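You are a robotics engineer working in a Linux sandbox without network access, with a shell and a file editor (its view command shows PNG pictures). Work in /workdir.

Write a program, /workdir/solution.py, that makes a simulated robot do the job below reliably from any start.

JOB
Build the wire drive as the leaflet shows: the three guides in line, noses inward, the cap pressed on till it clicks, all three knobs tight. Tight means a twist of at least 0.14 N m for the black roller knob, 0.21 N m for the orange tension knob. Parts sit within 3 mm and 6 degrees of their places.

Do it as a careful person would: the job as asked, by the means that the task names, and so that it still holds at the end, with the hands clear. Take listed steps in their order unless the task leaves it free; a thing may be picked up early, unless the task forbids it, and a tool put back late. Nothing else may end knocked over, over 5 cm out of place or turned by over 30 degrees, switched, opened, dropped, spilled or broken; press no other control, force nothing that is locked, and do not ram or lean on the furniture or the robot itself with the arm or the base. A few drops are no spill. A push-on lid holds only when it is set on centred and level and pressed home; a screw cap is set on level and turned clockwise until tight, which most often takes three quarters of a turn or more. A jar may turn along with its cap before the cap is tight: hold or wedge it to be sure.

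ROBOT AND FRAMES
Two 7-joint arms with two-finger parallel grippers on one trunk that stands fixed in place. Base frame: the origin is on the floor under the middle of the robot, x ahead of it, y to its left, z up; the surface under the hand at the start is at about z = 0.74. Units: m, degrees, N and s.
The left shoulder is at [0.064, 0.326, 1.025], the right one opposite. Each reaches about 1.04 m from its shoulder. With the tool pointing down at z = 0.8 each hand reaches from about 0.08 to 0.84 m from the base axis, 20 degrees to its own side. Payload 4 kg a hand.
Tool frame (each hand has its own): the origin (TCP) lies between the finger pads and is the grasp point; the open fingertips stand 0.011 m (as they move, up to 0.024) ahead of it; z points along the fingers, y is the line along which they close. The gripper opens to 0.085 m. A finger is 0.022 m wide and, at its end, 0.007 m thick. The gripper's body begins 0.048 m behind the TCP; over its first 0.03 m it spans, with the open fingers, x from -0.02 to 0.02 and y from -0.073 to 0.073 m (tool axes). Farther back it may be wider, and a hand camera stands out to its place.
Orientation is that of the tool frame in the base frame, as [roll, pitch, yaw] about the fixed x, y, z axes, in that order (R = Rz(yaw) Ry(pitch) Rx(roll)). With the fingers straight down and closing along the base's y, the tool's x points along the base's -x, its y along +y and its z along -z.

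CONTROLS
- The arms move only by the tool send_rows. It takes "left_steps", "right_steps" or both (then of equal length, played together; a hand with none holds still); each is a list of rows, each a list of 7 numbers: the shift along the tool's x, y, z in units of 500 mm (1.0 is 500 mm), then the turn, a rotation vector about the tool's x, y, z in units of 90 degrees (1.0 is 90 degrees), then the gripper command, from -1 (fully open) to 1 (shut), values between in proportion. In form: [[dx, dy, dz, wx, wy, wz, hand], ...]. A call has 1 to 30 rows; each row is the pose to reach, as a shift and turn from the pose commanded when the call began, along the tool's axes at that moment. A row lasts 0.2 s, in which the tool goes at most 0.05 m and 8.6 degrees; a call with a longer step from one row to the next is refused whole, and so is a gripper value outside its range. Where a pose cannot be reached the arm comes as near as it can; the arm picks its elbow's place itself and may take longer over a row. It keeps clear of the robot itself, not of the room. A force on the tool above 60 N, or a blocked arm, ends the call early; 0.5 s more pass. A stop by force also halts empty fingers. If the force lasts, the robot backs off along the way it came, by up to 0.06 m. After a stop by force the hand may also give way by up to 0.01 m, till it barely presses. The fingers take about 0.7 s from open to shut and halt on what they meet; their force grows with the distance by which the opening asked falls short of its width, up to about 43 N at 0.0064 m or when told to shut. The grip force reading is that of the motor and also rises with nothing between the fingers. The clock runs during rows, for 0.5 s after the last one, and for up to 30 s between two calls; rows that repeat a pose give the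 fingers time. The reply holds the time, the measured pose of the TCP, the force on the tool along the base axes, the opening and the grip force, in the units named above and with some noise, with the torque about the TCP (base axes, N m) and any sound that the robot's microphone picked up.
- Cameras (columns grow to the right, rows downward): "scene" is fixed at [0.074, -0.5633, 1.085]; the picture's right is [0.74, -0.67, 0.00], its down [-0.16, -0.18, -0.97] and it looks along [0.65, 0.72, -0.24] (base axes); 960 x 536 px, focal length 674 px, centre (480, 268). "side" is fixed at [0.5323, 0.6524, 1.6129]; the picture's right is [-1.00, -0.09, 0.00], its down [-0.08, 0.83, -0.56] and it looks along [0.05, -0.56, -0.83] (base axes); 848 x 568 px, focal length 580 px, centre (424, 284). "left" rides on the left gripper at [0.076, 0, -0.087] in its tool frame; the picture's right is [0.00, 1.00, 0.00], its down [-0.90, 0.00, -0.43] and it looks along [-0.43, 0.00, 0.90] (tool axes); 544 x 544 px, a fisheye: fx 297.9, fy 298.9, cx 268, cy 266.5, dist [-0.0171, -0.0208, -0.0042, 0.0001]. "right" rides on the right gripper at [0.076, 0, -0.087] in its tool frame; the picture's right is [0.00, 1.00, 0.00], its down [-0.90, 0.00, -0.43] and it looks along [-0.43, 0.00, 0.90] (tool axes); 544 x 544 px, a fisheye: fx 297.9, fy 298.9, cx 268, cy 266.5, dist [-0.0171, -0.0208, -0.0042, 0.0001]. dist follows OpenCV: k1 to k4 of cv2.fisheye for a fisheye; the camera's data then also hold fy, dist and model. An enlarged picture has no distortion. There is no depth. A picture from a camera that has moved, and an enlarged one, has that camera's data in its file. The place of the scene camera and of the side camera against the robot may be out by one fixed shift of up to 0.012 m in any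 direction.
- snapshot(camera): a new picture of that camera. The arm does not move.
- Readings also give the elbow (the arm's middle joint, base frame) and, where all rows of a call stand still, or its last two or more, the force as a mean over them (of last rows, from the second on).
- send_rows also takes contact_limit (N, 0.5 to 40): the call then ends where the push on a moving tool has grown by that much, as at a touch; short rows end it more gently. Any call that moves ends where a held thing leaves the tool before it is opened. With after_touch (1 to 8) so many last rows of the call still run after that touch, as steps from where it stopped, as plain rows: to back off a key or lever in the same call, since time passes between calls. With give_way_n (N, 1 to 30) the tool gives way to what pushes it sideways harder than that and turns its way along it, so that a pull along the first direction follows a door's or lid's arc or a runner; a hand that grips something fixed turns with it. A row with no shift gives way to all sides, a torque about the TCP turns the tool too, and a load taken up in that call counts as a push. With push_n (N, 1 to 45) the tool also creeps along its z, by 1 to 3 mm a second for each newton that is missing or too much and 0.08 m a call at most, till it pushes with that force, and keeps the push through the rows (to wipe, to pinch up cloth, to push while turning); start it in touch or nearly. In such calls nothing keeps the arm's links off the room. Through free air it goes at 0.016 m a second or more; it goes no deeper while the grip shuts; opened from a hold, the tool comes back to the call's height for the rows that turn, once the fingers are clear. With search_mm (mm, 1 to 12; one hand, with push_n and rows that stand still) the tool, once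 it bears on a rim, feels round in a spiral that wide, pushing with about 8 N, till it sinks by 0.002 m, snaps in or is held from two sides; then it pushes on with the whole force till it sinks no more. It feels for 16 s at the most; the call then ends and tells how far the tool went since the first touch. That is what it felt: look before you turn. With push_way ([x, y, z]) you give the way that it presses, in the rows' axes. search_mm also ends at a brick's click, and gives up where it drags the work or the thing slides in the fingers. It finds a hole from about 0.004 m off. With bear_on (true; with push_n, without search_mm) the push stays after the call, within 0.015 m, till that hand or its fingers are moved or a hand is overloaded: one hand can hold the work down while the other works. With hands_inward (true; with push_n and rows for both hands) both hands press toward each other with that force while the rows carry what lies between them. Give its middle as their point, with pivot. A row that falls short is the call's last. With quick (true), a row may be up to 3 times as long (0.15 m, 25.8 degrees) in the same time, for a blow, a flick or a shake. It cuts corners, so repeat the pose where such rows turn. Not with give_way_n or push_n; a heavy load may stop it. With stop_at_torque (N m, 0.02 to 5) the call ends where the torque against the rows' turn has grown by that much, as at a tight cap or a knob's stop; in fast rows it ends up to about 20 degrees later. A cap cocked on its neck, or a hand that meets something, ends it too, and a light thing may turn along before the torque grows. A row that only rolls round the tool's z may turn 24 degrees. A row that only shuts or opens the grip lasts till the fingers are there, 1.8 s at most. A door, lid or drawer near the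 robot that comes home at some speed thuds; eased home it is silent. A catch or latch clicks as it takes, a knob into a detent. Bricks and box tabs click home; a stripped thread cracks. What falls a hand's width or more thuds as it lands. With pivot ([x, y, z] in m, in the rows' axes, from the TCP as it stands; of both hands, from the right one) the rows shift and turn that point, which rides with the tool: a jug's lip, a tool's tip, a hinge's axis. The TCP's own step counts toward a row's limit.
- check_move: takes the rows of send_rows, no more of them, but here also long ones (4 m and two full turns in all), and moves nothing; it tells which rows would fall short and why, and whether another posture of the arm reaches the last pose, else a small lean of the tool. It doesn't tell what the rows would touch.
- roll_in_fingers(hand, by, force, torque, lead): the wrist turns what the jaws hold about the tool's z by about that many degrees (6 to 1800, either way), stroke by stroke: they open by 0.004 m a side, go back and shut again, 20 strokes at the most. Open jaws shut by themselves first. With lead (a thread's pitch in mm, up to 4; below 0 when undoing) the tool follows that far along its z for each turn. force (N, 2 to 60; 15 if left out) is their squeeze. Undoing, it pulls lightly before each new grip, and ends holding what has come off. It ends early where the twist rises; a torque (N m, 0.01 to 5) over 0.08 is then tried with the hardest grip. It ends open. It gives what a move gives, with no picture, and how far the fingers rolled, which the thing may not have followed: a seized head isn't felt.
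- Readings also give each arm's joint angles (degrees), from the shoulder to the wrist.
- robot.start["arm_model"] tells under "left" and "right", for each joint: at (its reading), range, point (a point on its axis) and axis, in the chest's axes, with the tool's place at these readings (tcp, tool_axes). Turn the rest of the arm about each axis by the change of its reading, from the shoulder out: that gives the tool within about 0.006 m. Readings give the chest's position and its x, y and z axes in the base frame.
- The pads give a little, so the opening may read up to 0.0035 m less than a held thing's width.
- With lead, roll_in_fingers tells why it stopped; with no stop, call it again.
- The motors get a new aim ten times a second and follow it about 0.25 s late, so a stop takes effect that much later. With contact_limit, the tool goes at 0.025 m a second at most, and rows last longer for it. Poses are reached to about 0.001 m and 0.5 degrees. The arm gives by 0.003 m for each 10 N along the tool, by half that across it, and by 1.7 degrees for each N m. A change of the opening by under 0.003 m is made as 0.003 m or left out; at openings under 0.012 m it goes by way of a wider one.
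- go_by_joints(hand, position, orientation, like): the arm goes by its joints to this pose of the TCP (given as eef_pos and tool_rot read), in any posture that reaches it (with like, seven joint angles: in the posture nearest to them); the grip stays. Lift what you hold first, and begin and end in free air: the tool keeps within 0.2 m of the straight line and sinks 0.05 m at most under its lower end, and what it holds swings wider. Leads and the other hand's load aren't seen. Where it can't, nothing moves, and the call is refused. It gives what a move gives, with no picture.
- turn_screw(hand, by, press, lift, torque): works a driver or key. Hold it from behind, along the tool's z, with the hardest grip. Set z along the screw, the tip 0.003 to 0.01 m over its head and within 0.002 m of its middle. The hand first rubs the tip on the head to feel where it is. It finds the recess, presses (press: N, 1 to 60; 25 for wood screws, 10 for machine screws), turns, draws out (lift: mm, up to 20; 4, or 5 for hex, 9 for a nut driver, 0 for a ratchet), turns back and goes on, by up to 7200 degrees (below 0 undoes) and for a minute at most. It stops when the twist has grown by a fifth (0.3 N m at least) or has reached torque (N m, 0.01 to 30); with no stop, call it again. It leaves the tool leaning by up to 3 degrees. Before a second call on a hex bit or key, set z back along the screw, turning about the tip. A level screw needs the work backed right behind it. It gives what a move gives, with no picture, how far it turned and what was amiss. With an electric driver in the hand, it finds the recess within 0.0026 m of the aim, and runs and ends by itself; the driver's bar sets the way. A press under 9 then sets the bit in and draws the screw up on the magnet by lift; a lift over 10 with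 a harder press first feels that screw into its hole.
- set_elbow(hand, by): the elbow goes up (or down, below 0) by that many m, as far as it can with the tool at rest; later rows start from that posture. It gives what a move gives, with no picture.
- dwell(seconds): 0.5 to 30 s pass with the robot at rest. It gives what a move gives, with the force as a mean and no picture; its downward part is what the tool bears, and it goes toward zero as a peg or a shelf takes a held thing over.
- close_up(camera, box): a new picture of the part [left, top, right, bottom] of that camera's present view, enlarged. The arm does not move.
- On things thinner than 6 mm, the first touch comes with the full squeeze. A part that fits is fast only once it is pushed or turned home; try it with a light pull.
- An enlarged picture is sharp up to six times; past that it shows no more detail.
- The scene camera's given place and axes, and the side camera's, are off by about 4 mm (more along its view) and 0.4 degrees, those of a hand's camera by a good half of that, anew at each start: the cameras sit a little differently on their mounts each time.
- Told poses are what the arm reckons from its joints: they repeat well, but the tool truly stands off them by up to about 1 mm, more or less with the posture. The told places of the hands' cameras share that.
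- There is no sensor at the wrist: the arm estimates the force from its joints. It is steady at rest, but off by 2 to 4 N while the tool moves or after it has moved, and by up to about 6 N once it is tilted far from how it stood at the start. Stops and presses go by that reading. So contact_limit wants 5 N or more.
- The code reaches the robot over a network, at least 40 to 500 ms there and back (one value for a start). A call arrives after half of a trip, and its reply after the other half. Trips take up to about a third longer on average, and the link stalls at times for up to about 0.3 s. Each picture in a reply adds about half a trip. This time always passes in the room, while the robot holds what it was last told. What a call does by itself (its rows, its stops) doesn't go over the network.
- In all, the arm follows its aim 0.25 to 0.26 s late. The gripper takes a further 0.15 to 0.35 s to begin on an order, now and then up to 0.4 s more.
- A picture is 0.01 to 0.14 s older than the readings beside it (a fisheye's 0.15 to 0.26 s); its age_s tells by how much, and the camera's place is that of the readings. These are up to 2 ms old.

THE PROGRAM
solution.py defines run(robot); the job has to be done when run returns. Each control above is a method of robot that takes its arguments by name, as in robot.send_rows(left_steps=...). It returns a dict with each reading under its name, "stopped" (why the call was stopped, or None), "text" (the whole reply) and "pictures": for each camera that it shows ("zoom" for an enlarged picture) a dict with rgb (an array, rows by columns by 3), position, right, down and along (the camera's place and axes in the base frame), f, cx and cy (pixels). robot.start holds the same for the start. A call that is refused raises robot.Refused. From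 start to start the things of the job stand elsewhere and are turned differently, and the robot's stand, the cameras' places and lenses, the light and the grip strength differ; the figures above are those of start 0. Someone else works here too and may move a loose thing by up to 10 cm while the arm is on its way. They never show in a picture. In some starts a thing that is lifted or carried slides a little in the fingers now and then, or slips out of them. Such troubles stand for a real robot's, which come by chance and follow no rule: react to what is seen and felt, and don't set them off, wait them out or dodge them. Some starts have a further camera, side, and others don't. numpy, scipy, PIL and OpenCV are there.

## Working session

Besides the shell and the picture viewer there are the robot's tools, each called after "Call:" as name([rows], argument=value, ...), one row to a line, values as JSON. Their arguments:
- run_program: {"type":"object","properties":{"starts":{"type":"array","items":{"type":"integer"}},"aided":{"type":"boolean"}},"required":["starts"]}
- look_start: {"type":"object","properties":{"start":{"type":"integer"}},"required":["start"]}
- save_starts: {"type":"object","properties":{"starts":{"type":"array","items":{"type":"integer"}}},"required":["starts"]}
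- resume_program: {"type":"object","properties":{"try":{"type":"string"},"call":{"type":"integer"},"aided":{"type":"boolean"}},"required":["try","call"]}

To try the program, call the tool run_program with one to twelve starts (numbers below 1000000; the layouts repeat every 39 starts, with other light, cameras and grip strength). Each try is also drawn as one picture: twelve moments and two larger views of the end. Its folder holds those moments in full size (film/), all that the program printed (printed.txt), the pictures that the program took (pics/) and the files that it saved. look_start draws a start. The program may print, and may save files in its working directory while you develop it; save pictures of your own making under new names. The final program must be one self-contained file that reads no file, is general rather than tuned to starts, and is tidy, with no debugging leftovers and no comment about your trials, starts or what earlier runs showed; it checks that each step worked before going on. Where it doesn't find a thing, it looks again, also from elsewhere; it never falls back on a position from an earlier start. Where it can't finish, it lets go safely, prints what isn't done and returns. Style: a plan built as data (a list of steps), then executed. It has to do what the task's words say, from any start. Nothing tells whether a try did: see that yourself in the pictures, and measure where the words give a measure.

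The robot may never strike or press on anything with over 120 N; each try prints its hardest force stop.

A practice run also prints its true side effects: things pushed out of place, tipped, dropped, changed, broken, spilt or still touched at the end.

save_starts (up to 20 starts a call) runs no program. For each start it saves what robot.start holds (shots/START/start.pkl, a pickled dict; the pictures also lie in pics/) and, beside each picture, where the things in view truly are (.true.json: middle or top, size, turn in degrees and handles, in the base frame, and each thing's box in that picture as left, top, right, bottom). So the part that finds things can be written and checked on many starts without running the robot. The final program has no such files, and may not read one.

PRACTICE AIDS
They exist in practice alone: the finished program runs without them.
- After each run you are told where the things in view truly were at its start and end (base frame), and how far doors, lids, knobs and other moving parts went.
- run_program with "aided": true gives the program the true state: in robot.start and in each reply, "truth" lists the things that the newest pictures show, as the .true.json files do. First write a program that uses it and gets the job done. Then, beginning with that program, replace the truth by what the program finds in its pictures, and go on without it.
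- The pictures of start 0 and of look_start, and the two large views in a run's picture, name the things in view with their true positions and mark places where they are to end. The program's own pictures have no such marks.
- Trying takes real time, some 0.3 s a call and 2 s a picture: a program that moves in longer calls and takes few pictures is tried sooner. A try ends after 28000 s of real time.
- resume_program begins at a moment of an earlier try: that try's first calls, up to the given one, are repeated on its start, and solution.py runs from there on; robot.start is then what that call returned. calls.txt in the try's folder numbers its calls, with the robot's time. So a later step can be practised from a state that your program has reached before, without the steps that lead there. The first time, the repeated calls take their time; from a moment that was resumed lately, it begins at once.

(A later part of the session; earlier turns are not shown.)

```bash
cd /workdir && cat src/e_arm.py src/f_bench.py src/g_plan.py
```

```text
# ---------------------------------------------------------------- the arms

DOWN = np.diag([-1.0, 1.0, -1.0, 1.0])  # fingers down, the camera on the robot's side
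OPEN = 85.0


class Trouble(Exception):
    """Something did not go as it should; the step may be tried again."""


class Hopeless(Exception):
    """The job cannot be finished."""


def fingertip(opening):
    """How far the fingertips stand ahead of the TCP; they swing on links."""
    return np.sqrt(57.5 ** 2 - (opening / 2 - 5.7) ** 2) - 33.3


def hand_shape(opening):
    h, e = opening / 2, fingertip(opening)
    hand = Shape().solid(-17, 17, -45, 45, -100, -48)
    for x, y0, y1, z0, z1 in [(11, h, h + 7.5, e - 38, e), (7.5, h + 7.5, h + 13.6, e - 38, e - 4),
                              (19.5, h + 4, h + 19, e - 58, e - 39), (13.5, h + 19, h + 32, e - 58, e - 40),
                              (19.5, 8, max(68, h + 33), -100, e - 58)]:
        hand.solid(-x, x, y0, y1, z0, z1).solid(-x, x, -y1, -y0, z0, z1)
    return hand


@lru_cache
def hand_points(opening):
    """Points on the hand's outside, with its wrist and camera."""
    bulky = [(-40, 40, -40, 40, -180, -95), (58, 100, -16, 16, -118, -78), (-58, -30, -16, 16, -120, -76),
             (-45, 45, -45, 45, -360, -180)]
    points = []
    for box in hand_shape(opening).boxes + bulky:
        pitch = 3.8 if box[5] > 0 else 9 if box[5] > -50 else 14
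        ticks = [np.linspace(a, b, 2 + int((b - a) / pitch)) for a, b in zip(box[0::2], box[1::2])]
        grid = np.array(list(product(*ticks)))
        on_faces = np.isclose(grid, box[0::2]) | np.isclose(grid, box[1::2])
        points.append(grid[(on_faces.sum(1) > 1) | np.isclose(grid[:, 2], box[5])])
    return np.vstack(points)


def slant(tool):
    return 180 - lean(tool)


def hand_yaw(tool):
    return np.degrees(np.arctan2(-tool[0, 1], tool[1, 1]))


def camera_pose(picture):
    T = shift(*np.multiply(picture["position"], 1000))
    T[:3, :3] = Rotation.from_matrix(np.c_[picture["right"], picture["down"], picture["along"]]).as_matrix()
    return T


class Arm:
    def __init__(self, robot, side, sounds):
        self.robot, self.side, self.sounds, self.reply, self.command = robot, side, sounds, robot.start, -1.0
        model = robot.start["arm_model"][side]
        joints = (np.array(model["point"]) + robot.start["chest position"]) * 1000
        self.shoulder = np.r_[joints[0, :2], joints[1, 2]]
        self.links = norm(joints[3] - joints[1]), norm(joints[5] - joints[3])
        self.hand_length = norm(self.tool[:3, 3] - joints[5])
        self.senses = np.sign(model["axis"][0][2]), -np.sign(np.dot(model["axis"][6], self.tool[:3, 2]))
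        self.lens = robot.start["pictures"][side]
        self.mount = self.told_mount = inv(self.tool) @ camera_pose(self.lens)

    def call(self, control, **arguments):
        """Runs one of the robot's controls; tells why it stopped early, if it did."""
        try:
            self.reply = getattr(self.robot, control)(**arguments)
        except self.robot.Refused as refusal:
            raise Trouble(f"{control} was refused: {refusal}") from refusal
        self.sounds.append(str(self.reply.get("heard", "")))
        return self.reply["stopped"]

    def read(self, name):
        return np.array(self.reply[f"{self.side}_{name}"])

    @property
    def tool(self):
        T = shift(*self.read("eef_pos") * 1000)
        T[:3, :3] = Rotation.from_euler("xyz", self.read("tool_rot"), degrees=True).as_matrix()
        return T

    @property
    def opening(self):
        return float(self.read("gripper_width")) * 1000

    @property
    def down(self):
        """Straight down, in the tool's axes."""
        return (-self.tool[2, :3]).tolist()

    def to_wrist(self, tool):
        return tool[:3, 3] - self.hand_length * tool[:3, 2] - self.shoulder

    def spare_reach(self, tool):
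        return sum(self.links) - norm(self.to_wrist(tool))

    def azimuth(self, tool):
        d = self.to_wrist(tool)
        return np.degrees(np.arctan2(d[1], d[0]))

    def posture(self, tool):
        """The joint angles for that pose with the elbow up. The last is 0 with the camera away from the shoulder."""
        d, (a, b) = self.to_wrist(tool), self.links
        elbow = np.arccos(np.clip((d @ d - a * a - b * b) / (2 * a * b), -1, 1))
        rise = np.arctan2(norm(d[:2]), d[2]) - np.arctan2(b * np.sin(elbow), a + b * np.cos(elbow))
        M = turn(y=-np.degrees(rise + elbow)) @ turn(z=-self.azimuth(tool)) @ tool
        wrist = np.arctan2(M[1, 2], M[0, 2]), np.arccos(np.clip(M[2, 2], -1, 1)), np.arctan2(M[2, 1], M[2, 0])
        return np.r_[self.azimuth(tool), np.degrees([rise, 0, elbow, *wrist])]

    def wrist_roll(self, tool):
        return self.posture(tool)[6]

    def upright(self, point, roll):
        """The pose at that point with the fingers down and the wrist at that roll."""
        return shift(*point) @ turn(z=self.azimuth(shift(*point) @ DOWN) + roll - 180) @ DOWN

    def drawn_in(self, tool, spare=8.0):
        """The pose, if need be shifted level toward the shoulder till it is in reach."""
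        d = self.to_wrist(tool)
        radius = np.sqrt((sum(self.links) - spare) ** 2 - d[2] ** 2)
        return shift(*d[:2] * min(0.0, radius / norm(d[:2]) - 1)) @ tool

    def follow(self, poses, **options):
        """Runs through the poses, one to a row; tells why it stopped early, if it did."""
        for first in range(0, len(poses), 30):
            here, rows = inv(self.tool), []
            if first:
                here = inv(poses[first - 1])
            for T in poses[first:first + 30]:
                step = here @ T
                rows.append([*map(float, step[:3, 3] / 500), *map(float, rotvec(step) / 90), self.command])
            if self.call("send_rows", **{f"{self.side}_steps": rows}, **options):
                return self.reply["stopped"]
        return None

    def line(self, goal, pace=20.0, start=None):
        start = self.tool if start is None else start
        d = gap(start, goal)
        n = int(max(norm(d[:3]) / pace, norm(d[3:]) / 5)) + 1
        return [nudged(start, d * k / n) for k in range(1, n + 1)]

    def move(self, goal, pace=20.0, **options):
        return self.follow(self.line(goal, pace), **options)

    def glide(self, poses):
        """Follows a way on which nothing should stop the hand."""
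        if self.follow(poses):
            raise Trouble(f"the {self.side} hand was {self.reply['stopped']}")

    def rise(self, by):
        if by > 0:
            self.glide(self.line(self.drawn_in(shift(z=by) @ self.tool, 3), 10))

    def settle(self, goal, within=0.25):
        """Moves to a near pose in free air, and corrects what the joints' play leaves."""
        for _ in range(4):
            self.glide(self.line(goal))
            error = gap(self.tool, goal)
            if norm(error[:2]) < within and abs(error[2]) < 0.7 and norm(error[3:]) < 0.4:
                return
        if norm(error[:3]) > 2 or norm(error[3:]) > 1.5:
            raise Trouble(f"the {self.side} hand does not get to its pose")

    def travel(self, goal, height):
        """Up till the TCP is at that height, across with the wrist rolling the way that it can, and down."""
        if abs(self.read("joint angles")[2]) > 45:
            self.call("set_elbow", hand=self.side, by=0.2)
        start = self.tool
        height = max(height, goal[2, 3])
        a, b = (self.drawn_in(shift(z=max(0.0, height - T[2, 3])) @ T) for T in (start, goal))
        swing = self.wrist_roll(b) + self.azimuth(b) - self.wrist_roll(a) - self.azimuth(a)
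        rest = gap(a, nudged(b, [0, 0, 0, 0, 0, -swing]))
        n = int(max(norm(rest[:3]) / 35, (abs(swing) + norm(rest[3:])) / 7)) + 2
        shares = np.arange(1, n + 1) / n
        across = [nudged(nudged(a, rest * s), [0, 0, 0, 0, 0, swing * s]) for s in shares]
        for poses in ([self.line(a, 25)] if a[2, 3] > start[2, 3] + 1 else []) + [across]:
            for first in range(0, len(poses), 22):
                lead = self.line(poses[first], 45)[:-1]
                self.glide(lead + [self.drawn_in(T, 4) for T in poses[first:first + 22]])
        if norm(gap(self.tool, b)[:3]) > 15:
            raise Trouble(f"the {self.side} hand fell short on its way")
        self.settle(goal, 1.5)

    def straighten(self):
        """Takes the posture with the elbow up, in which no joint but the last is near its end."""
        q, tool = self.read("joint angles"), self.tool
        if q[1] > -10 and abs(q[2]) < 50 and abs(q[4]) < 70:
            return
        tool = self.upright(tool[:3, 3], np.clip(self.wrist_roll(tool), -150, 150))
        like = self.posture(tool) * (self.senses[0], 1, 1, 1, 1, 1, self.senses[1])
        self.call("go_by_joints", hand=self.side, position=(tool[:3, 3] / 1000).tolist(), like=like.tolist(),
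                  orientation=Rotation.from_matrix(tool[:3, :3]).as_euler("xyz", degrees=True).tolist())

    def fingers(self, opening, wait=True):
        """Opens to that width, now or with the next move; 0 grips with the full force."""
        self.command = float(np.clip(1 - 2 * opening / OPEN, -1, 1))
        if wait:
            self.follow([self.tool] * 3)

    def view(self, picture):
        tool = camera_pose(picture) @ inv(self.told_mount)
        tool[:3, 3] = self.tool[:3, 3]
        return View(picture, tool, self.mount, max(self.opening, 0))

    def snapshot(self):
        return self.view(self.robot.snapshot(camera=self.side)["pictures"][self.side])

    def look(self, points):
        """An enlarged picture that takes in the points."""
        pixels = to_pixels(self.lens, apply(inv(self.tool @ self.mount), points))
        size = self.lens["rgb"].shape[0]
        half = np.clip(np.ptp(pixels, axis=0).max() / 2, size / 12, 0.33 * size)
        middle = (pixels.min(0) + pixels.max(0)) / 2 - size / 2
        middle *= min(1.0, (0.58 * size - 1.25 * half) / (norm(middle) + 1e-9))
        middle = np.clip(middle + size / 2, half + 2, size - half - 2)
        box = [int(v) for v in (*(middle - half), *(middle + half))]
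        return self.view(self.robot.close_up(camera=self.side, box=box)["pictures"]["zoom"])


# ---------------------------------------------------------------- the bench from above

CELL = 2.0
GRID = np.stack(np.meshgrid(np.arange(150, 1150, CELL), np.arange(-700, 900, CELL), indexing="ij"), -1)
LABEL = shift(-45, -56)  # the middle of the base's yellow label, which is 50 long

Blob = namedtuple("Blob", "point area colour")


def disc(diameter):
    n = int(diameter / CELL) | 1
    return cv2.getStructuringElement(cv2.MORPH_ELLIPSE, (n, n))


def patches(mask):
    count, labels = cv2.connectedComponents(np.uint8(mask))
    return (labels == i for i in range(1, count))


class Overview:
    """A fisheye picture laid out on the grid: which cells it shows, and how far they differ from the bare table."""

    def __init__(self, view):
        self.view, self.level = view, TABLE + 10
        self.colour, self.seen = self.laid_out(self.level)
        red = self.colour[..., 0]
        usual = np.median(self.colour[self.seen & (red <= np.percentile(red[self.seen], 40))], axis=0)
        self.contrast = norm(self.colour - usual) - 0.03
        for _ in range(2):
            bare = np.float32(self.bare)
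            sums = cv2.GaussianBlur(self.colour * bare[..., None], (0, 0), 12) + 0.02 * usual
            self.contrast = norm(self.colour - sums / (cv2.GaussianBlur(bare, (0, 0), 12)[..., None] + 0.02))

    @property
    def bare(self):
        return self.seen & (self.contrast < 0.1)

    def laid_out(self, z):
        view, points = self.view, np.dstack([GRID, np.full(GRID.shape[:2], z)])
        seen = norm(GRID - view.eye[:2]) < view.eye[2] - z
        seen[seen] = unit(points[seen] - view.eye) @ view.camera[:3, 2] > 0.68
        seen[seen] = ~view.hand[0].hides(apply(inv(view.tool), points[seen]), apply(inv(view.tool), view.eye), -2)
        pixels = np.zeros(GRID.shape)
        pixels[seen] = view.project(points[seen])
        log = np.log(view.sample(cv2.GaussianBlur(np.float32(view.picture["rgb"]), (0, 0), 0.9), pixels) + 2)
        return log[..., [0, 2]] - log[..., [1]], seen

    def base_guesses(self):
        """The poses in which the base may stand, going by what looks like its label."""
        colour, seen = self.laid_out(TABLE + PLATE)
        yellow = np.uint8(seen & (colour[..., 1] < -0.65) & (colour[..., 0] < 0.5))
        for patch in patches(cv2.morphologyEx(yellow, cv2.MORPH_CLOSE, disc(6))):
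            middle, sides, angle = cv2.minAreaRect(np.float32(GRID[patch]))
            if 40 < max(sides) < 58 and 5 < min(sides) < 20:
                for way in (0, 180):
                    yield shift(*middle, TABLE + PLATE) @ turn(z=angle + way + 90 * np.argmax(sides)) @ inv(LABEL)

    def blobs(self, base):
        """The small things that stand out from the table, the clearest first."""
        seen = self.seen.copy()
        if base is not None:
            points = np.c_[GRID[seen], np.full(seen.sum(), self.level)]
            seen[seen] = ~BASE.hides(apply(inv(base), points), apply(inv(base), self.view.eye), -5)
        for least in (0.17, 0.1):
            marked = np.uint8(~seen | (self.contrast > least))
            small = marked & ~cv2.morphologyEx(marked, cv2.MORPH_OPEN, disc(70)) & seen
            for patch in patches(cv2.morphologyEx(small, cv2.MORPH_OPEN, disc(6))):
                if patch.sum() * CELL ** 2 > 120:
                    yield Blob(np.r_[GRID[patch].mean(0), self.level], patch.sum() * CELL ** 2,
                               np.median(self.colour[patch], axis=0))

    def empty_at(self, point, radius):
        return self.bare[norm(GRID - point[:2]) < radius].mean() > 0.93


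class Bench:
    """Where the table has been seen bare; all else may be in the hands' way."""

    def __init__(self):
        self.bare = np.zeros(GRID.shape[:2], bool)
        self.room = np.zeros(GRID.shape[:2], np.float32)

    def note(self, overview, base):
        self.bare |= overview.bare
        free = self.bare if base is None else self.bare | (norm(GRID - base[:2, 3]) < 150)
        taken = cv2.morphologyEx(np.uint8(~free), cv2.MORPH_OPEN, disc(50))
        inside, outside = (cv2.distanceTransform(mask, cv2.DIST_L2, 5) for mask in (taken, 1 - taken))
        self.room = (outside - inside) * CELL

    def distance(self, points):
        """About how far the points are from the clutter, which is taken to narrow with height."""
        i, j = np.clip((points[:, :2] - GRID[0, 0]) / CELL, 0, np.array(self.room.shape) - 1).astype(int).T
        return self.room[i, j] + 0.25 * (points[:, 2] - TABLE)


# ---------------------------------------------------------------- choosing how to hold a part

Hold = namedtuple("Hold", "grip tilt tool")  # tool: the tool's pose in the part's frame
Stance = namedtuple("Stance", "cost tool")
Route = namedtuple("Route", "cost arm hold take put", defaults=(None,) * 4)
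TILTS = (0, -5, 5, -10, 10, -15, 15, -20, 20, -30, 30)


def holds(kind):
    for tilt, grip in product(TILTS, kind.grips):
        dip = abs(np.sin(np.radians(tilt)))
        aside = np.sign(tilt) * min(4.0, 12 * dip)
        for flip in (0, 180) if kind.folds == 1 else (0,):
            yield Hold(grip, tilt, grip.frame @ shift(z=grip.low + (10 - abs(aside)) * dip) @ turn(z=flip)
                       @ DOWN @ turn(y=tilt) @ shift(x=aside, z=-fingertip(grip.width)))


@lru_cache
def wide_holds(kind):
    """Holds from all round for a part that has fallen, each with what speaks against it; the firmest first."""
    found, flips = [], (0, 180) if kind.folds == 1 else (0,)
    for grip, flip, tilt, depth, aside in product(kind.grips + kind.spare_grips, flips, range(-180, 180, 15),
                                                  (8, 4, 1), (0, -6, 6, -9, 9)):
        tip, strip = fingertip(grip.width), np.arange(grip.low, grip.high + 0.1)
        tool = shift(z=strip.mean()) @ turn(z=flip) @ DOWN @ turn(y=tilt) @ shift(x=aside, z=depth - tip)
        x, _, z = apply(inv(tool), strip[:, None] * (0, 0, 1)).T
        bearing, tool = np.sum((abs(x) < 9.5) & (z < tip - 1.5)), grip.frame @ tool
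        if bearing >= 4 and kind.shape.distance(apply(tool, hand_points(grip.width + 4))).min() > 1:
            found.append((max(0, 8 - bearing) + (8 - depth) / 8 + (aside / 7) ** 2, Hold(grip, tilt, tool)))
    return sorted(found, key=lambda f: f[0])


def rests(kind, grip):
    """The steady ways to put a held part down, each with how far that is from standing."""
    for angle, cost in ((0, 0), (90, 20), (-90, 20), (180, 0 if kind.reversible else 40)):
        T = turn(z=grip.heading) @ turn(x=angle) @ turn(z=-grip.heading) @ shift(*-kind.centre)
        height = -apply(T, kind.shape.points)[:, 2].min()
        if height < 22:
            yield cost, shift(z=height) @ T


def best_stance(arm, tools, opening, moves, obstacles, bench, roomy, roll=0):
    """Of the tool poses the one that is best in reach, also after each of the moves, clear of the obstacles
    by about roomy, and near that roll of the wrist."""
    points, best = hand_points(opening), Stance(np.inf, None)
    near = [(shape, T) for shape, T in obstacles if norm(T[:2, 3] - tools[0][:2, 3]) < 260 or shape is BASE]
    for tool in (tool for tool in tools if slant(tool) < 63):
        spare = min(arm.spare_reach(move @ tool) for move in [np.eye(4), *moves])
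        *_, elbow, twist, bend, wrist = arm.posture(tool)
        cost = (max(0, 25 - spare) / 10 + max(0, abs(wrist) - 140) / 8 + abs(wrist - roll) / 200
                + max(0, slant(tool) - 30) ** 2 / 300 + max(0, abs(twist) - 40) / 20 + max(0, 35 - bend) / 10)
        if spare > 5 and abs(wrist) < 165 and elbow < 138 and abs(twist) < 75 and 15 < bend < 110 and cost < best.cost:
            hand = apply(tool, points)
            room = distances(hand, near).min() if hand[:, 2].min() > TABLE + 2 else 0
            cost += 8 * max(0, 1 - room / roomy) ** 2 if room > 0.1 * roomy else np.inf
            cost += np.clip(10 - bench.distance(hand).min(), 0, 60) / 8
            best = min(best, Stance(cost, tool), key=lambda stance: stance.cost)
    return best
```

```bash
cd /workdir && sed -n 1,340p src/h_job.py
```

```text
# ---------------------------------------------------------------- the job

HOVER = 60.0  # a carried part's foot over the plate
HIGH = 1000.0  # the TCP while the table is looked over
DETOUR = 6.0  # what it costs to put a part down and take it anew
ATTEMPTS = 12
SURVEY = [(570, 190), (800, 200), (800, 470), (550, 470), (570, -50), (760, -50), (790, -320), (550, -320)]


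@dataclass(eq=False)
class Part:
    """A loose part."""
    kind: Kind
    pose: np.ndarray


Load = namedtuple("Load", "arm kind hold held")  # held: the tool's pose in the part's frame, as seen


class Job:
    def __init__(self, robot):
        self.sounds = []
        self.arms = [Arm(robot, side, self.sounds) for side in ("left", "right")]
        self.active, self.load = self.arms[0], None
        self.base, self.bench, self.parts, self.seated = None, Bench(), [], []
        self.doubts = []  # points near which a missing part may be
        self.failures = []  # the holds that did not get the present part, each with the point where it was sought

    # ---- what is known

    def fitted(self, but=None):
        return [(place.kind.shape, self.base @ place.seat) for place in self.seated if place is not but]

    def bodies(self, but=None):
        built = [] if self.base is None else [(BASE, self.base), *self.fitted(but)]
        return built + [(part.kind.shape, part.pose) for part in self.parts if part is not but]

    def loose(self, kind):
        return [part for part in self.parts if part.kind is kind]

    def missing(self):
        needed = [place.kind for place in PLACES if place not in self.seated]
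        return [kind for kind in KINDS if len(self.loose(kind)) < needed.count(kind)]

    def complete(self):
        return self.base is not None and not self.missing()

    def clear_height(self):
        """The height of the TCP at which an empty hand passes over all."""
        top = max([38.5] + [place.seat[2, 3] + place.kind.height for place in self.seated])
        return TABLE + PLATE + top + (65 if self.missing() else 40)

    def park(self, arm):
        roll = np.clip(arm.wrist_roll(arm.tool), -90, 90)
        arm.travel(arm.upright([330, 1.45 * arm.shoulder[1], HIGH], roll), HIGH)

    def arm_for(self, spot):
        return min(self.arms, key=lambda arm: norm(arm.shoulder[:2] - spot[:2]) - 60 * (arm is self.active))

    def use(self, arm):
        if arm is not self.active:
            self.park(self.active)
        self.active = arm

    # ---- finding things

    def scan(self, spot, roll=0):
        """Looks down on the table from over the spot, notes what has come or gone, and gives the new blobs."""
        arm = self.arm_for(spot)
        self.use(arm)
        if self.load is None:
            arm.fingers(OPEN, wait=False)
        tool = arm.upright([*spot, HIGH], roll) @ shift(x=-arm.mount[0, 3])
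        arm.travel(arm.drawn_in(tool, 15), self.clear_height())
        overview = Overview(arm.snapshot())
        if self.base is None:
            for fit in (locate_base(overview.view, guess, [], 8, 6) for guess in overview.base_guesses()):
                if fit.score > 0.35:
                    self.base = level(fit.pose, TABLE + PLATE)
        if self.load is not None:
            return []
        self.bench.note(overview, self.base)
        self.parts = [part for part in self.parts if not overview.empty_at(part.pose[:3, 3], part.kind.radius + 4)]
        new = []
        for blob in overview.blobs(self.base):
            known = [(shape, T) for shape, T in self.bodies() if shape is not BASE]
            if distances(blob.point[None], known)[0] > 12 and all(norm(blob.point - b.point) > 12 for b in new):
                new.append(blob)
                self.identify(arm, blob)
        return new

    def identify(self, arm, blob):
        """Takes an enlarged picture of a blob and notes the part that explains it best, if any does."""
        view = arm.look(around(shift(*blob.point), 45 if blob.area > 1500 else 30, -10, 20))
        found = []
        for kind in KINDS:
            mismatch = norm(blob.colour - kind.colour)
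            if mismatch < 1.0 and blob.area > 0.6 * kind.radius ** 2:
                rise = (view.eye[2] - TABLE - 0.55 * kind.height) / (view.eye[2] - blob.point[2])
                x, y, _ = view.eye + rise * (blob.point - view.eye) - kind.shape.middle
                pose, score, count = locate(view, kind, shift(x, y, TABLE), self.bodies(), 13, 180)
                score -= 0.25 * max(0, mismatch - 0.25)
                if score > (0.42 if kind.folds > 20 else 0.58):
                    found.append((count * (score - 0.3), Part(kind, pose)))
        if found:
            part = max(found, key=lambda f: f[0])[1]
            if part.kind in self.missing() and all(norm(gap(part.pose, p.pose)[:2]) > 14 for p in self.parts):
                self.parts.append(part)

    def lookouts(self, near):
        """Spots to look from, with the wrist's roll: all over the table, round the base, and all over again."""
        def nearest(spots):
            return spots if near is None else sorted(spots, key=lambda spot: norm(near[:2] - spot))

        yield from ((spot, 0) for spot in nearest(SURVEY))
        if self.base is not None:
            ring = apply(self.base, [(150, 0, 0), (0, 130, 0), (-150, 0, 0), (0, -130, 0)])[:, :2]
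            yield from ((spot, roll) for roll in (0, 110) for spot in nearest(list(ring)))
        for roll in (100, -100):
            yield from ((spot, roll) for spot in nearest(list(product((420, 680), (560, 300, 40, -220, -440)))))

    def search(self, found, near=None):
        for spot, roll in self.lookouts(near):
            if found():
                break
            self.scan(spot, roll)
        return found()

    def circle(self, arm, areas, stations=((-110, 0), (0, 0), (110, 0))):
        """Pictures of each area (a set of points) from several sides; a station is the wrist's roll and a height."""
        self.use(arm)
        arm.fingers(OPEN, wait=False)
        way = 1 if arm.wrist_roll(arm.tool) < 0 else -1
        for roll, rise in stations:
            tool = arm.upright([*np.vstack(areas).mean(0)[:2], self.clear_height() + rise], way * roll) @ shift(x=-15)
            arm.travel(arm.drawn_in(tool, 15), self.clear_height())
            yield [arm.look(points) for points in areas]

    def calibrate(self, arm):
        """Finds how the camera sits on the hand, from views of the base."""
        sights, start = [], self.base
        for view, in self.circle(arm, [around(start, 75, 0, 20)], ((-110, 5), (0, 60), (0, 0), (110, 5))):
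            pose, score, _ = locate_base(view, start, [], 12, 3)
            if score < 0.35:
                self.base = None
                raise Trouble("the base is not where it was")
            sights.append((view, inv(view.camera) @ pose))
        sigma = np.array([2.5, 2.5, 2.5, 0.3, 0.3, 0.3, 5, 5, 0.5, 0.01, 0.01, 3])

        def model(x, i):
            return sights[i][0].tool @ nudged(arm.told_mount, x[:6]), nudged(start, x[6:])

        def misfit(x):
            poses = [model(x, i) for i in range(len(sights))]
            errors = [gap(inv(camera) @ base, seen) for (camera, base), (_, seen) in zip(poses, sights)]
            return np.r_[np.ravel(np.array(errors) / (0.3, 0.3, 0.5, 1, 1, 0.3)), x / sigma]

        x = least_squares(misfit, np.zeros(12)).x
        x = adjust([(view, BASE, []) for view, _ in sights], model, x, sigma, (1.5, 1, 0.7, 0.5))
        arm.mount, self.base = nudged(arm.told_mount, x[:6]), nudged(start, x[6:])

    def survey(self):
        """Finds the base and the parts, and calibrates the hand cameras."""
        for arm in self.arms:
            arm.straighten()
        self.park(self.arms[1])
        self.active = self.arms[0]
        for spot in SURVEY:
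            self.scan(spot)
        self.search(self.complete)
        if self.base is None:
            raise Trouble("the base is not to be seen")
        for arm in sorted(self.arms, key=lambda arm: arm is not self.active):
            self.calibrate(arm)

    def sight_base(self, arm):
        """Takes the base's pose anew from where the hand is, which cancels the arm's own errors there."""
        others = self.fitted()
        if self.load is not None:
            others.append((self.load.kind.shape, arm.tool @ inv(self.load.held)))
        pose, score, _ = locate_base(arm.look(around(self.base, 80, 0, 20)), self.base, others, 3, 0)
        if score < 0.35:
            self.base = None
            raise Trouble("the base is not where it was")
        self.base = pose

    # ---- choosing arms and holds

    def mistrust(self, hold):
        return sum(1 + 2 * (failed.tilt == hold.tilt) for failed, _ in self.failures if failed.grip == hold.grip)

    def route(self, kind, part, targets, turning=False):
        """The best arm and hold to take the part, if one is given, and to put it in one of the target poses."""
        best, obstacles = Route(np.inf), self.bodies(but=part)
        moves = [shift(z=min(60, TABLE + PLATE + HOVER - targets[0][2, 3]))]
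        moves += [about(targets[0][:3, 3], angle) for angle in (-50, 50) if turning]
        for hold, arm in product(holds(kind), self.arms):
            cost = (abs(hold.tilt) / 4 + 2 * DETOUR * (turning and hold.tilt != 0)
                    + 0.7 * kind.grips.index(hold.grip) + 0.5 * (arm is not self.active) + self.mistrust(hold))
            take = Stance(0, arm.tool)
            if cost < best.cost and isinstance(part, Part):
                take = best_stance(arm, [part.pose @ S @ hold.tool for S in kind.likenesses], hold.grip.width + 14,
                                   [shift(z=45)], obstacles, self.bench, 12, arm.wrist_roll(arm.tool))
            if cost + take.cost < best.cost:
                put = best_stance(arm, [T @ hold.tool for T in targets], hold.grip.width + 4, moves, obstacles,
                                  self.bench, 4, 90 if turning else arm.wrist_roll(take.tool))
                if cost + take.cost + put.cost < best.cost:
                    best = Route(cost + take.cost + put.cost, arm, hold, take.tool, put.tool)
        return best

    def landing(self, arm, kind, hold, spot, limit=np.inf):
        """The best stance in which to put a held part down on the spot: standing if that can be, else with its
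        axis across the arm, as the hand leans most freely sideways."""
        best, outward = Stance(limit, None), unit(spot[:2, 3] - arm.shoulder[:2])
        for cost, rest in rests(kind, hold.grip):
            drop = max(0.0, 2.5 - apply(rest @ hold.tool, hand_points(hold.grip.width))[:, 2].min())
            cost += drop
            if cost < best.cost and drop < 7:
                poses = [spot @ turn(z=a) @ shift(z=drop) @ rest for a in range(0, 360, 15)]
                stance = best_stance(arm, [T @ hold.tool for T in poses if abs(T[:2, 2] @ outward) < 0.3],
                                     hold.grip.width + 5, [shift(z=45)], self.bodies(), self.bench, 10)
                if cost + stance.cost < best.cost:
                    best = Stance(cost + stance.cost, stance.tool)
        return best

    def rescue_route(self, kind, pose, play):
        """The best arm and hold to take a part in any pose, with the fingers that much wider than it, and to put
        it down nearer to standing."""
        best, spot, obstacles = Route(np.inf), self.free_spot(45), self.bodies()
        for (cost, hold), arm in product(wide_holds(kind), self.arms):
            cost += self.mistrust(hold)
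            if cost + 20 * hold.grip.axial < best.cost:
                take = best_stance(arm, [pose @ S @ hold.tool for S in kind.likenesses], hold.grip.width + play,
                                   [shift(z=50)], obstacles, self.bench, play / 2)
                if cost + take.cost < best.cost:
                    put = self.landing(arm, kind, hold, spot, best.cost - cost - take.cost)
                    if put.tool is not None:
                        best = Route(cost + take.cost + put.cost, arm, hold, take.tool, put.tool)
        return best

    def seats(self, place):
        return [self.base @ place.seat @ S for S in place.kind.likenesses]

    def free_spot(self, radius):
        """A bare place on the table with room around it, in reach of both arms if there is one."""
        cells = GRID[::5, ::5][self.bench.bare[::5, ::5]]
        points = np.c_[cells, np.full(len(cells), TABLE + 5)]
        room = np.min([shape.distance(apply(inv(T), points)) - 25 * (shape is BASE) for shape, T in self.bodies()]
                      + [self.bench.distance(points) + 10], axis=0) - radius
        reach = np.max([norm(cells - arm.shoulder[:2]) for arm in self.arms], axis=0)
        merit = np.minimum(room, 20) * 4 + np.minimum(room, 50) - np.maximum(reach - 660, 0) / 2 - reach / 50
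        return shift(*cells[merit.argmax()], TABLE)

    # ---- handling

    def grasp(self, arm, hold, tool, tolerance):
        """Feels its way to that pose and shuts the fingers; checks the width of what they hold."""
        self.failures.append((hold, apply(tool, (0, 0, fingertip(hold.grip.width)))))
        if arm.move(tool @ shift(z=-1), 5, contact_limit=8):
            raise Trouble("the hand met something on its way down")
        arm.settle(tool)
        arm.fingers(0)
        if abs(arm.opening - hold.grip.width) > tolerance:
            raise Trouble("the fingers did not close on it as they should")
        self.failures.pop()

    def take(self, part, route):
        """Takes a close look at the part, grips it and checks the grip."""
        arm, kind, width = route.arm, part.kind, route.hold.grip.width
        self.use(arm)
        arm.fingers(width + 14, wait=False)
        arm.travel(shift(z=42) @ route.take, self.clear_height())
        self.parts.remove(part)
        self.doubts = [part.pose[:3, 3]]
        view = arm.look(around(part.pose, kind.radius + 10, 0, kind.height))
        pose, score, _ = locate(view, kind, part.pose, self.bodies(), 8, 9)
        if score < 0.4 or abs(gap(part.pose, pose)[5]) > 15:
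            raise Trouble("it is not where it was")
        tool = pose @ inv(part.pose) @ route.take
        arm.glide(arm.line(shift(z=42) @ tool))
        self.grasp(arm, route.hold, tool, 2.5)
        view = arm.look(around(pose, kind.radius + 5, 0, kind.height))
        guess = level(view.tool @ inv(route.hold.tool), pose[2, 3])
        pose, score, _ = locate(view, kind, guess, self.bodies(), 3, 2 if kind.folds == 1 else 9)
        if score < 0.35 or norm(gap(guess, pose)[:2]) > 3:
            pose = guess
        self.load = Load(arm, kind, route.hold, inv(pose) @ view.tool)

    def check_hold(self):
        """Looks how the part sits in the fingers; allows for it having slid along them."""
        arm, kind, hold, held = self.load
        if arm.opening < hold.grip.width - 3:
            raise Trouble("it has left the fingers")
        view = arm.look(around(arm.tool @ inv(held), kind.radius + 5, 0, kind.height))
        was, others = view.tool @ inv(held), self.bodies()
        turns = np.linspace(-0.4, 0.4, 5) * 360 / kind.folds if kind.folds > 2 else [0]
        slid = match(view, kind.shape, [was @ turn(z=a) for a in turns], others, 7, 0.5,
                     ((0, 0, 1), view.tool[:3, 1] / 4))
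        kept, slid = (refine(view, kind.shape, T, (0.3, 0.3, 3, 1.5, 1.5, 3), others) for T in (was, slid))
        now, score, _ = slid if slid.score > kept.score + 0.1 else kept
        slide = gap(was, now)
        if score < 0.3 or lean(now) > 4 or abs(slide[2]) > (1.5 if hold.tilt else 6.5):
            raise Trouble("it has slid in the fingers")
        if abs(slide[2]) > 1:
            self.load = self.load._replace(held=shift(z=-slide[2]) @ held)

    def carry(self, tool):
        """Lifts the held part over all, and brings it to that pose of the tool."""
        arm, kind, _, held = self.load
        below = max(T[2, 3] - apply(T @ inv(held), kind.shape.points)[:, 2].min() for T in (arm.tool, tool))
        arm.travel(tool, TABLE + PLATE + HOVER + below)

    def let_go(self):
        arm, width = self.load.arm, self.load.hold.grip.width
        self.load = None
        arm.fingers(width + 5)

    def set_down(self, tool):
        """Puts the held part on the table, and gives its pose there."""
        arm, _, _, held = self.load
        self.carry(shift(z=45) @ tool)
        arm.move(shift(z=-2) @ tool, 4, contact_limit=8)
        if arm.tool[2, 3] > tool[2, 3] + 12:
            self.bench.bare &= norm(GRID - tool[:2, 3]) > 60
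            raise Trouble("the free spot is taken")
        pose = arm.tool @ inv(held)
        self.doubts = [pose[:3, 3]]
        self.let_go()
        arm.glide(arm.line(arm.drawn_in(arm.tool @ shift(z=-45), 3), 10))
        return pose

    def put_away(self):
        """Puts what the hand holds on a free spot."""
        arm, kind, hold, held = self.load
        self.use(arm)
        spot = self.free_spot(45)
        stance = self.landing(arm, kind, hold._replace(tool=held), spot)
        if stance.tool is None:
            self.bench.bare &= norm(GRID - spot[:2, 3]) > 60
            raise Trouble("there is no room to put it down")
```

```bash
cd /workdir && sed -n 340,650p src/h_job.py
```

```text
            raise Trouble("there is no room to put it down")
        self.set_down(stance.tool)

    def relay(self, part, place):
        """Moves a part to a free spot, from which it can be taken as its seat needs."""
        spot = self.free_spot(part.kind.radius) @ turn(z=heading(self.base @ place.seat))
        for angles in ([0], range(0, 360, 15)):
            route = self.route(part.kind, part, [spot @ turn(z=a) for a in angles])
            if route.cost < DETOUR or len(angles) > 1 and route.cost < np.inf:
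                self.take(part, route)
                self.parts.append(Part(part.kind, level(self.set_down(route.put), TABLE)))
                return

    def insert(self, place, put):
        """Brings the held part over its seat and lowers it there; a knob is started on its thread."""
        arm, _, hold, _ = self.load
        seat = inv(self.base) @ put @ inv(hold.tool)
        self.carry(shift(z=HOVER - seat[2, 3]) @ put)
        self.sight_base(arm)
        self.check_hold()
        tool = self.base @ seat @ self.load.held
        arm.glide(arm.line(shift(z=place.entry + 8) @ tool))
        arm.settle(shift(z=place.entry + 2) @ tool)
        self.sounds.clear()
        bottom = tool[2, 3] + place.rest
        arm.move(shift(z=place.rest - 2) @ tool, 2, contact_limit=10)
        if arm.tool[2, 3] > bottom + 2:
            arm.follow([arm.tool] * 3, push_n=10, search_mm=4, push_way=arm.down)
            arm.move(shift(z=bottom - 2 - arm.tool[2, 3]) @ arm.tool, 2, contact_limit=10)
        self.check_hold()
        if (arm.tool @ inv(self.load.held))[2, 3] > (self.base @ seat)[2, 3] + place.rest + 2.5:
            raise Trouble("it does not go on")
        if place.tight:
            self.swing(arm, place, arm.tool, self.leeway(arm, place, arm.tool)[0], True)
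        self.let_go()
        arm.rise(HOVER - seat[2, 3] - place.rest)
        if place.tight:
            self.sight_base(arm)

    def check_seat(self, arm, place):
        """Notes the part as seated if a picture shows it so."""
        kind, seat = place.kind, self.base @ place.seat @ shift(z=place.rest)
        view = arm.look(around(seat, kind.radius + 10, 0, kind.height))
        pose, score, _ = locate(view, kind, seat, self.bodies(), 3, 180 if kind.folds > 2 else 8)
        error = gap(seat, pose)
        if score < 0.35 or norm(error[:2]) > 2.8:
            self.doubts.insert(0, seat[:3, 3])
            raise Trouble("it is not on its seat")
        if kind.folds in (1, 2) and abs(error[5]) > 4:
            self.parts.append(Part(kind, pose))
            raise Trouble("it is not in line")
        self.seated.append(place)
        self.doubts, self.failures = [], []

    def reach_for(self, place, kind, opening, rise):
        """Brings a hand over a seated part; gives the route and the tool's pose at the part."""
        route = self.route(kind, place, self.seats(place), place.tight > 0)
        if route.cost == np.inf:
            raise Hopeless("no hand can get at it")
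        arm, in_base = route.arm, inv(self.base) @ route.put
        self.use(arm)
        arm.fingers(opening, wait=False)
        arm.travel(shift(z=rise) @ route.put, self.clear_height())
        self.sight_base(arm)
        return route, self.base @ in_base

    # ---- parts that have gone missing

    def examine(self, kind, middles, hints):
        """The best sighting of a part in the tiles with those middles, from three sides."""
        areas = [around(shift(*middle), TILE + 0.7 * kind.radius, -15, 15) for middle in middles]
        views = zip(*self.circle(self.arm_for(np.mean(middles, 0)), areas))
        found = [find_fallen(seen, kind, middle, self.bodies(), hints) for seen, middle in zip(views, middles)]
        return ranked(Sighting(score - 0.08 * sum(norm(p - apply(pose, kind.centre)) < 25 for _, p in self.failures), pose)
                      for score, pose in found)[0]

    def hunt(self, kind):
        """The pose of a missing part. The longer nothing better shows, the less clear a sighting may be."""
        near = self.doubts[0] if self.doubts else self.active.tool[:3, 3]
        plate_turn = 0 if norm(near[:2] - self.base[:2, 3]) < 160 else len(SURVEY)
        place = next(place for place in PLACES if place not in self.seated)
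        best, examined = Sighting(0.0, None), []
        for n, (spot, roll) in enumerate([*((doubt[:2], 0) for doubt in self.doubts), *self.lookouts(near)]):
            blobs = self.scan(spot, roll)
            if kind not in self.missing():
                part = self.loose(kind)[-1]
                self.parts.remove(part)
                score, pose = self.examine(kind, [apply(part.pose, kind.centre)], [part.pose])
                return part.pose if score < 0.3 or lean(kind.righted(pose)) < 20 else pose
            for blob in sorted(blobs, key=lambda blob: norm(blob.point - near)):
                if (best.score < 0.55 and norm(blob.colour - kind.colour) < 0.6 and blob.area < 2 * kind.outline
                        and self.bench.distance(blob.point[None])[0] > 0
                        and all(norm(blob.point - point) > 15 for point in examined)):
                    examined.append(blob.point)
                    best = ranked([best, self.examine(kind, [blob.point], [])])[0]
            if n == plate_turn and best.score < 0.55:
                hints = [self.base @ place.seat @ shift(z=place.rest)] if place.kind is kind else []
                best = ranked([best, self.examine(kind, apply(self.base, OVER_PLATE), hints)])[0]
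            if best.score > max(0.3, 0.55 - 0.05 * n):
                return best.pose
        raise Hopeless(f"the {kind.name} is not to be seen")

    def rescue(self, kind, pose):
        """Takes a part that lies in any pose, and puts it on the table: standing, or at least nearer to that."""
        for play in (8, 3):
            route = self.rescue_route(kind, pose, play)
            if route.arm is not None:
                break
        else:
            raise Hopeless(f"no hand can get at the {kind.name}")
        arm, self.doubts = route.arm, [pose[:3, 3]]
        self.use(arm)
        arm.fingers(route.hold.grip.width + play, wait=False)
        arm.travel(route.take @ shift(z=-45), self.clear_height())
        self.grasp(arm, route.hold, route.take, 3.5)
        self.load = Load(arm, kind, route.hold, route.hold.tool)
        if arm.move(shift(z=40) @ arm.tool, 4, contact_limit=15) and arm.opening > route.hold.grip.width - 3.5:
            self.let_go()
            self.failures.append((route.hold, pose[:3, 3]))
            raise Trouble("it is caught")
        self.set_down(route.put)

    def gather(self):
        """Finds the missing parts; one that has toppled or lies on the base is stood on the table."""
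        for _ in range(ATTEMPTS):
            if not self.missing():
                return
            kind, place = self.missing()[0], next(place for place in PLACES if place not in self.seated)
            pose = kind.righted(self.hunt(kind))
            errors = np.array([gap(seat, pose) for seat in self.seats(place)])
            error = errors[norm(errors[:, 3:]).argmin()]
            if lean(pose) < 12 and pose[2, 3] < TABLE + 5:
                self.parts.append(Part(kind, level(pose, TABLE)))
            elif (kind is place.kind and norm(error[:2]) < 2.8 and error[2] < place.rest + 2.5 and lean(pose) < 8
                  and (kind.folds not in (1, 2) or abs(error[5]) < 4)):
                self.seated.append(place)
            else:
                self.rescue(kind, pose)
        raise Hopeless(f"the {kind.name} cannot be made to stand")

    # ---- turning knobs

    def leeway(self, arm, place, tool):
        """How far the tool can swing from that pose about a knob's axis, clockwise (below 0) and the other way."""
        axis, limits = (self.base @ place.seat)[:3, 3], []
        points, obstacles = hand_points(place.kind.grips[0].width + 8), self.bodies(but=place)
        for way in (-1, 1):
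            angle = 0
            while abs(angle) < 170:
                T = about(axis, angle + 5 * way) @ tool
                if (arm.spare_reach(T) < 5 or way * arm.wrist_roll(T) > 155
                        or distances(apply(T, points), obstacles).min() < 0.5):
                    break
                angle += 5 * way
            limits.append(angle)
        return limits

    def swing(self, arm, place, tool, angle, gripping):
        """Swings the hand about a knob's axis to that angle from the pose; tells whether the twist stopped it."""
        axis, start = (self.base @ place.seat)[:3, 3], wrap(hand_yaw(arm.tool) - hand_yaw(tool))
        rows = 30 if gripping else 2 + int(abs(angle - start) / 7)
        poses = [about(axis, a) @ tool for a in np.linspace(start, angle, rows + 1)[1:]]
        return arm.follow(poses, stop_at_torque=place.tight + 0.16) if gripping else arm.glide(poses)

    def stroke(self, arm, place, tool, start, end):
        """Grips the knob with the hand swung to one angle, and turns it to the other."""
        self.swing(arm, place, tool, start, False)
        arm.fingers(0)
        stiff = self.swing(arm, place, tool, end, True)
        arm.fingers(place.kind.grips[0].width + 8)
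        return stiff

    def sight_knob(self, arm, place):
        """A knob's pose in the base's frame, with its height."""
        kind, seat, others = place.kind, self.base @ place.seat, self.bodies(but=place)
        view = arm.look(around(seat, kind.radius + 6, 0, kind.height))
        pose = locate(view, kind, seat, others, 6, 180).pose
        return refine(view, kind.shape, pose, (3, 3, 3, 0.01, 0.01, 3), others, depth=0.01).pose

    def holds_fast(self, arm, place, hold, tool):
        """Whether the knob is down, and stays as it is under well over its twist or the slipping hardest grip."""
        fold, before = 360 / place.kind.folds, self.sight_knob(arm, place)
        if before[2, 3] > (self.base @ place.seat)[2, 3] + 3:
            return False
        ahead, back = self.leeway(arm, place, tool)
        start = np.clip(wrap(hand_yaw(arm.tool) - hand_yaw(tool)), ahead + 1.25 * fold, back - fold / 2)
        start += wrap(heading(before) - heading(tool @ inv(hold.tool)) - start, fold)
        self.stroke(arm, place, tool, start, start - 0.75 * fold)
        return abs(wrap(heading(self.sight_knob(arm, place)) - heading(before), fold)) < fold / 7

    # ---- the plan's actions

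    def seat(self, place):
        """Brings a part to its seat, by way of a free spot where one hold will not do well for both ends."""
        kind, turning = place.kind, place.tight > 0

        def choose():
            routes = [(part, self.route(kind, part, self.seats(place), turning)) for part in self.loose(kind)]
            return min(routes, key=lambda r: r[1].cost)

        self.gather()
        if place in self.seated:
            return
        if place.covers:
            self.align(place.covers)
        part, route = choose()
        if route.cost > DETOUR and route.cost > DETOUR + self.route(kind, None, self.seats(place), turning).cost:
            self.relay(part, place)
            part, route = choose()
        if route.cost == np.inf:
            raise Trouble("no hand can bring it to its seat")
        self.take(part, route)
        self.insert(place, route.put)
        self.check_seat(route.arm, place)

    def align(self, place):
        """Looks whether a seated part is still in line, and seats it anew if not."""
        if place not in self.seated:
            return self.seat(place)
        route, _ = self.reach_for(place, place.kind, 40, 40)
        self.seated.remove(place)
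        return self.check_seat(route.arm, place)

    def press(self, place):
        """Pushes the cap home with the shut fingers."""
        top = place.kind.height
        route, tool = self.reach_for(place, replace(place.kind, grips=[Grip(0, 0, top, top)]), 0, 35)
        arm = route.arm
        arm.settle(shift(z=6) @ tool)
        arm.move(shift(z=-3) @ tool, 1, contact_limit=8)
        arm.follow([arm.tool] * 12, push_n=32, push_way=arm.down)
        home = arm.tool[2, 3] < tool[2, 3] + 2
        arm.rise(35)
        if not (home or any("snap" in sound or "click" in sound for sound in self.sounds)):
            raise Trouble("it has not clicked")

    def screw(self, place):
        """Turns a knob down till it is tight."""
        route, tool = self.reach_for(place, place.kind, place.kind.grips[0].width + 10, 28)
        arm, tool = route.arm, shift(z=place.rest / 3) @ tool
        arm.settle(shift(z=26) @ tool)
        if arm.move(shift(z=1) @ tool, 4, contact_limit=8):
            raise Trouble("the hand met something on its way down")
        turns = 0
        while turns < 4 * place.rest / PITCH:
            if route.hold.tilt:
                ahead, back = self.leeway(arm, place, tool)
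                back = min(back, ahead + 170)
                stiff = self.stroke(arm, place, tool, back, ahead) or turns > place.rest / PITCH - 1
                turns += max(back - ahead, 60) / 360
            else:
                stiff = arm.call("roll_in_fingers", hand=arm.side, by=1800, lead=PITCH, torque=place.tight + 0.08)
                turns += max(arm.reply.get("fingers rolled", 0), 180) / 360
                arm.settle(about(tool[:3, 3], hand_yaw(arm.tool) - hand_yaw(tool)) @ tool, 0.5)
            if stiff and self.holds_fast(arm, place, route.hold, tool):
                return arm.rise(28)
        raise Trouble("it does not get tight")

    # ---- running the plan

    def free_hand(self):
        """Takes the hand up from whatever it was at, and puts down what it holds."""
        arm = self.active
        if self.load is not None and arm.opening < self.load.hold.grip.width - 3:
            self.doubts.insert(0, arm.tool[:3, 3])
            self.load = None
        if self.load is None:
            arm.fingers(min(OPEN, max(arm.opening + 6, OPEN * (1 - arm.command) / 2)))
        arm.rise(self.clear_height() - arm.tool[2, 3])
        if self.load is None:
            arm.straighten()
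        if self.base is None and not self.search(lambda: self.base is not None, arm.tool[:3, 3]):
            raise Hopeless("the base is not to be seen")
        if self.load is not None:
            self.put_away()

    def persist(self, name, action, *arguments):
        """Tries an action till it has worked."""
        for attempt in range(ATTEMPTS):
            try:
                if attempt:
                    self.free_hand()
                return action(*arguments)
            except Trouble as trouble:
                print(f"{name}: {trouble}")
        raise Hopeless(f"{name} has failed too often")

    def withdraw(self):
        """Lets go of everything and takes the hand out of the way."""
        for move in (self.free_hand, self.free_hand, lambda: self.park(self.active)):
            try:
                move()
            except (Trouble, Hopeless) as trouble:
                print(f"withdrawing: {trouble}")


def run(robot):
    job, steps = Job(robot), [(f"{action} the {place.kind.name}", action, place) for action, place in PLAN]
    try:
        job.persist("look the bench over", job.survey)
        while steps:
            name, action, place = steps[0]
            job.persist(name, getattr(job, action), place)
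            steps.pop(0)
    except Hopeless as reason:
        print(f"Stopped: {reason}.")
    job.withdraw()
    print(f"Not done: {', '.join(name for name, *_ in steps)}." if steps else "The wire drive is built.")
```

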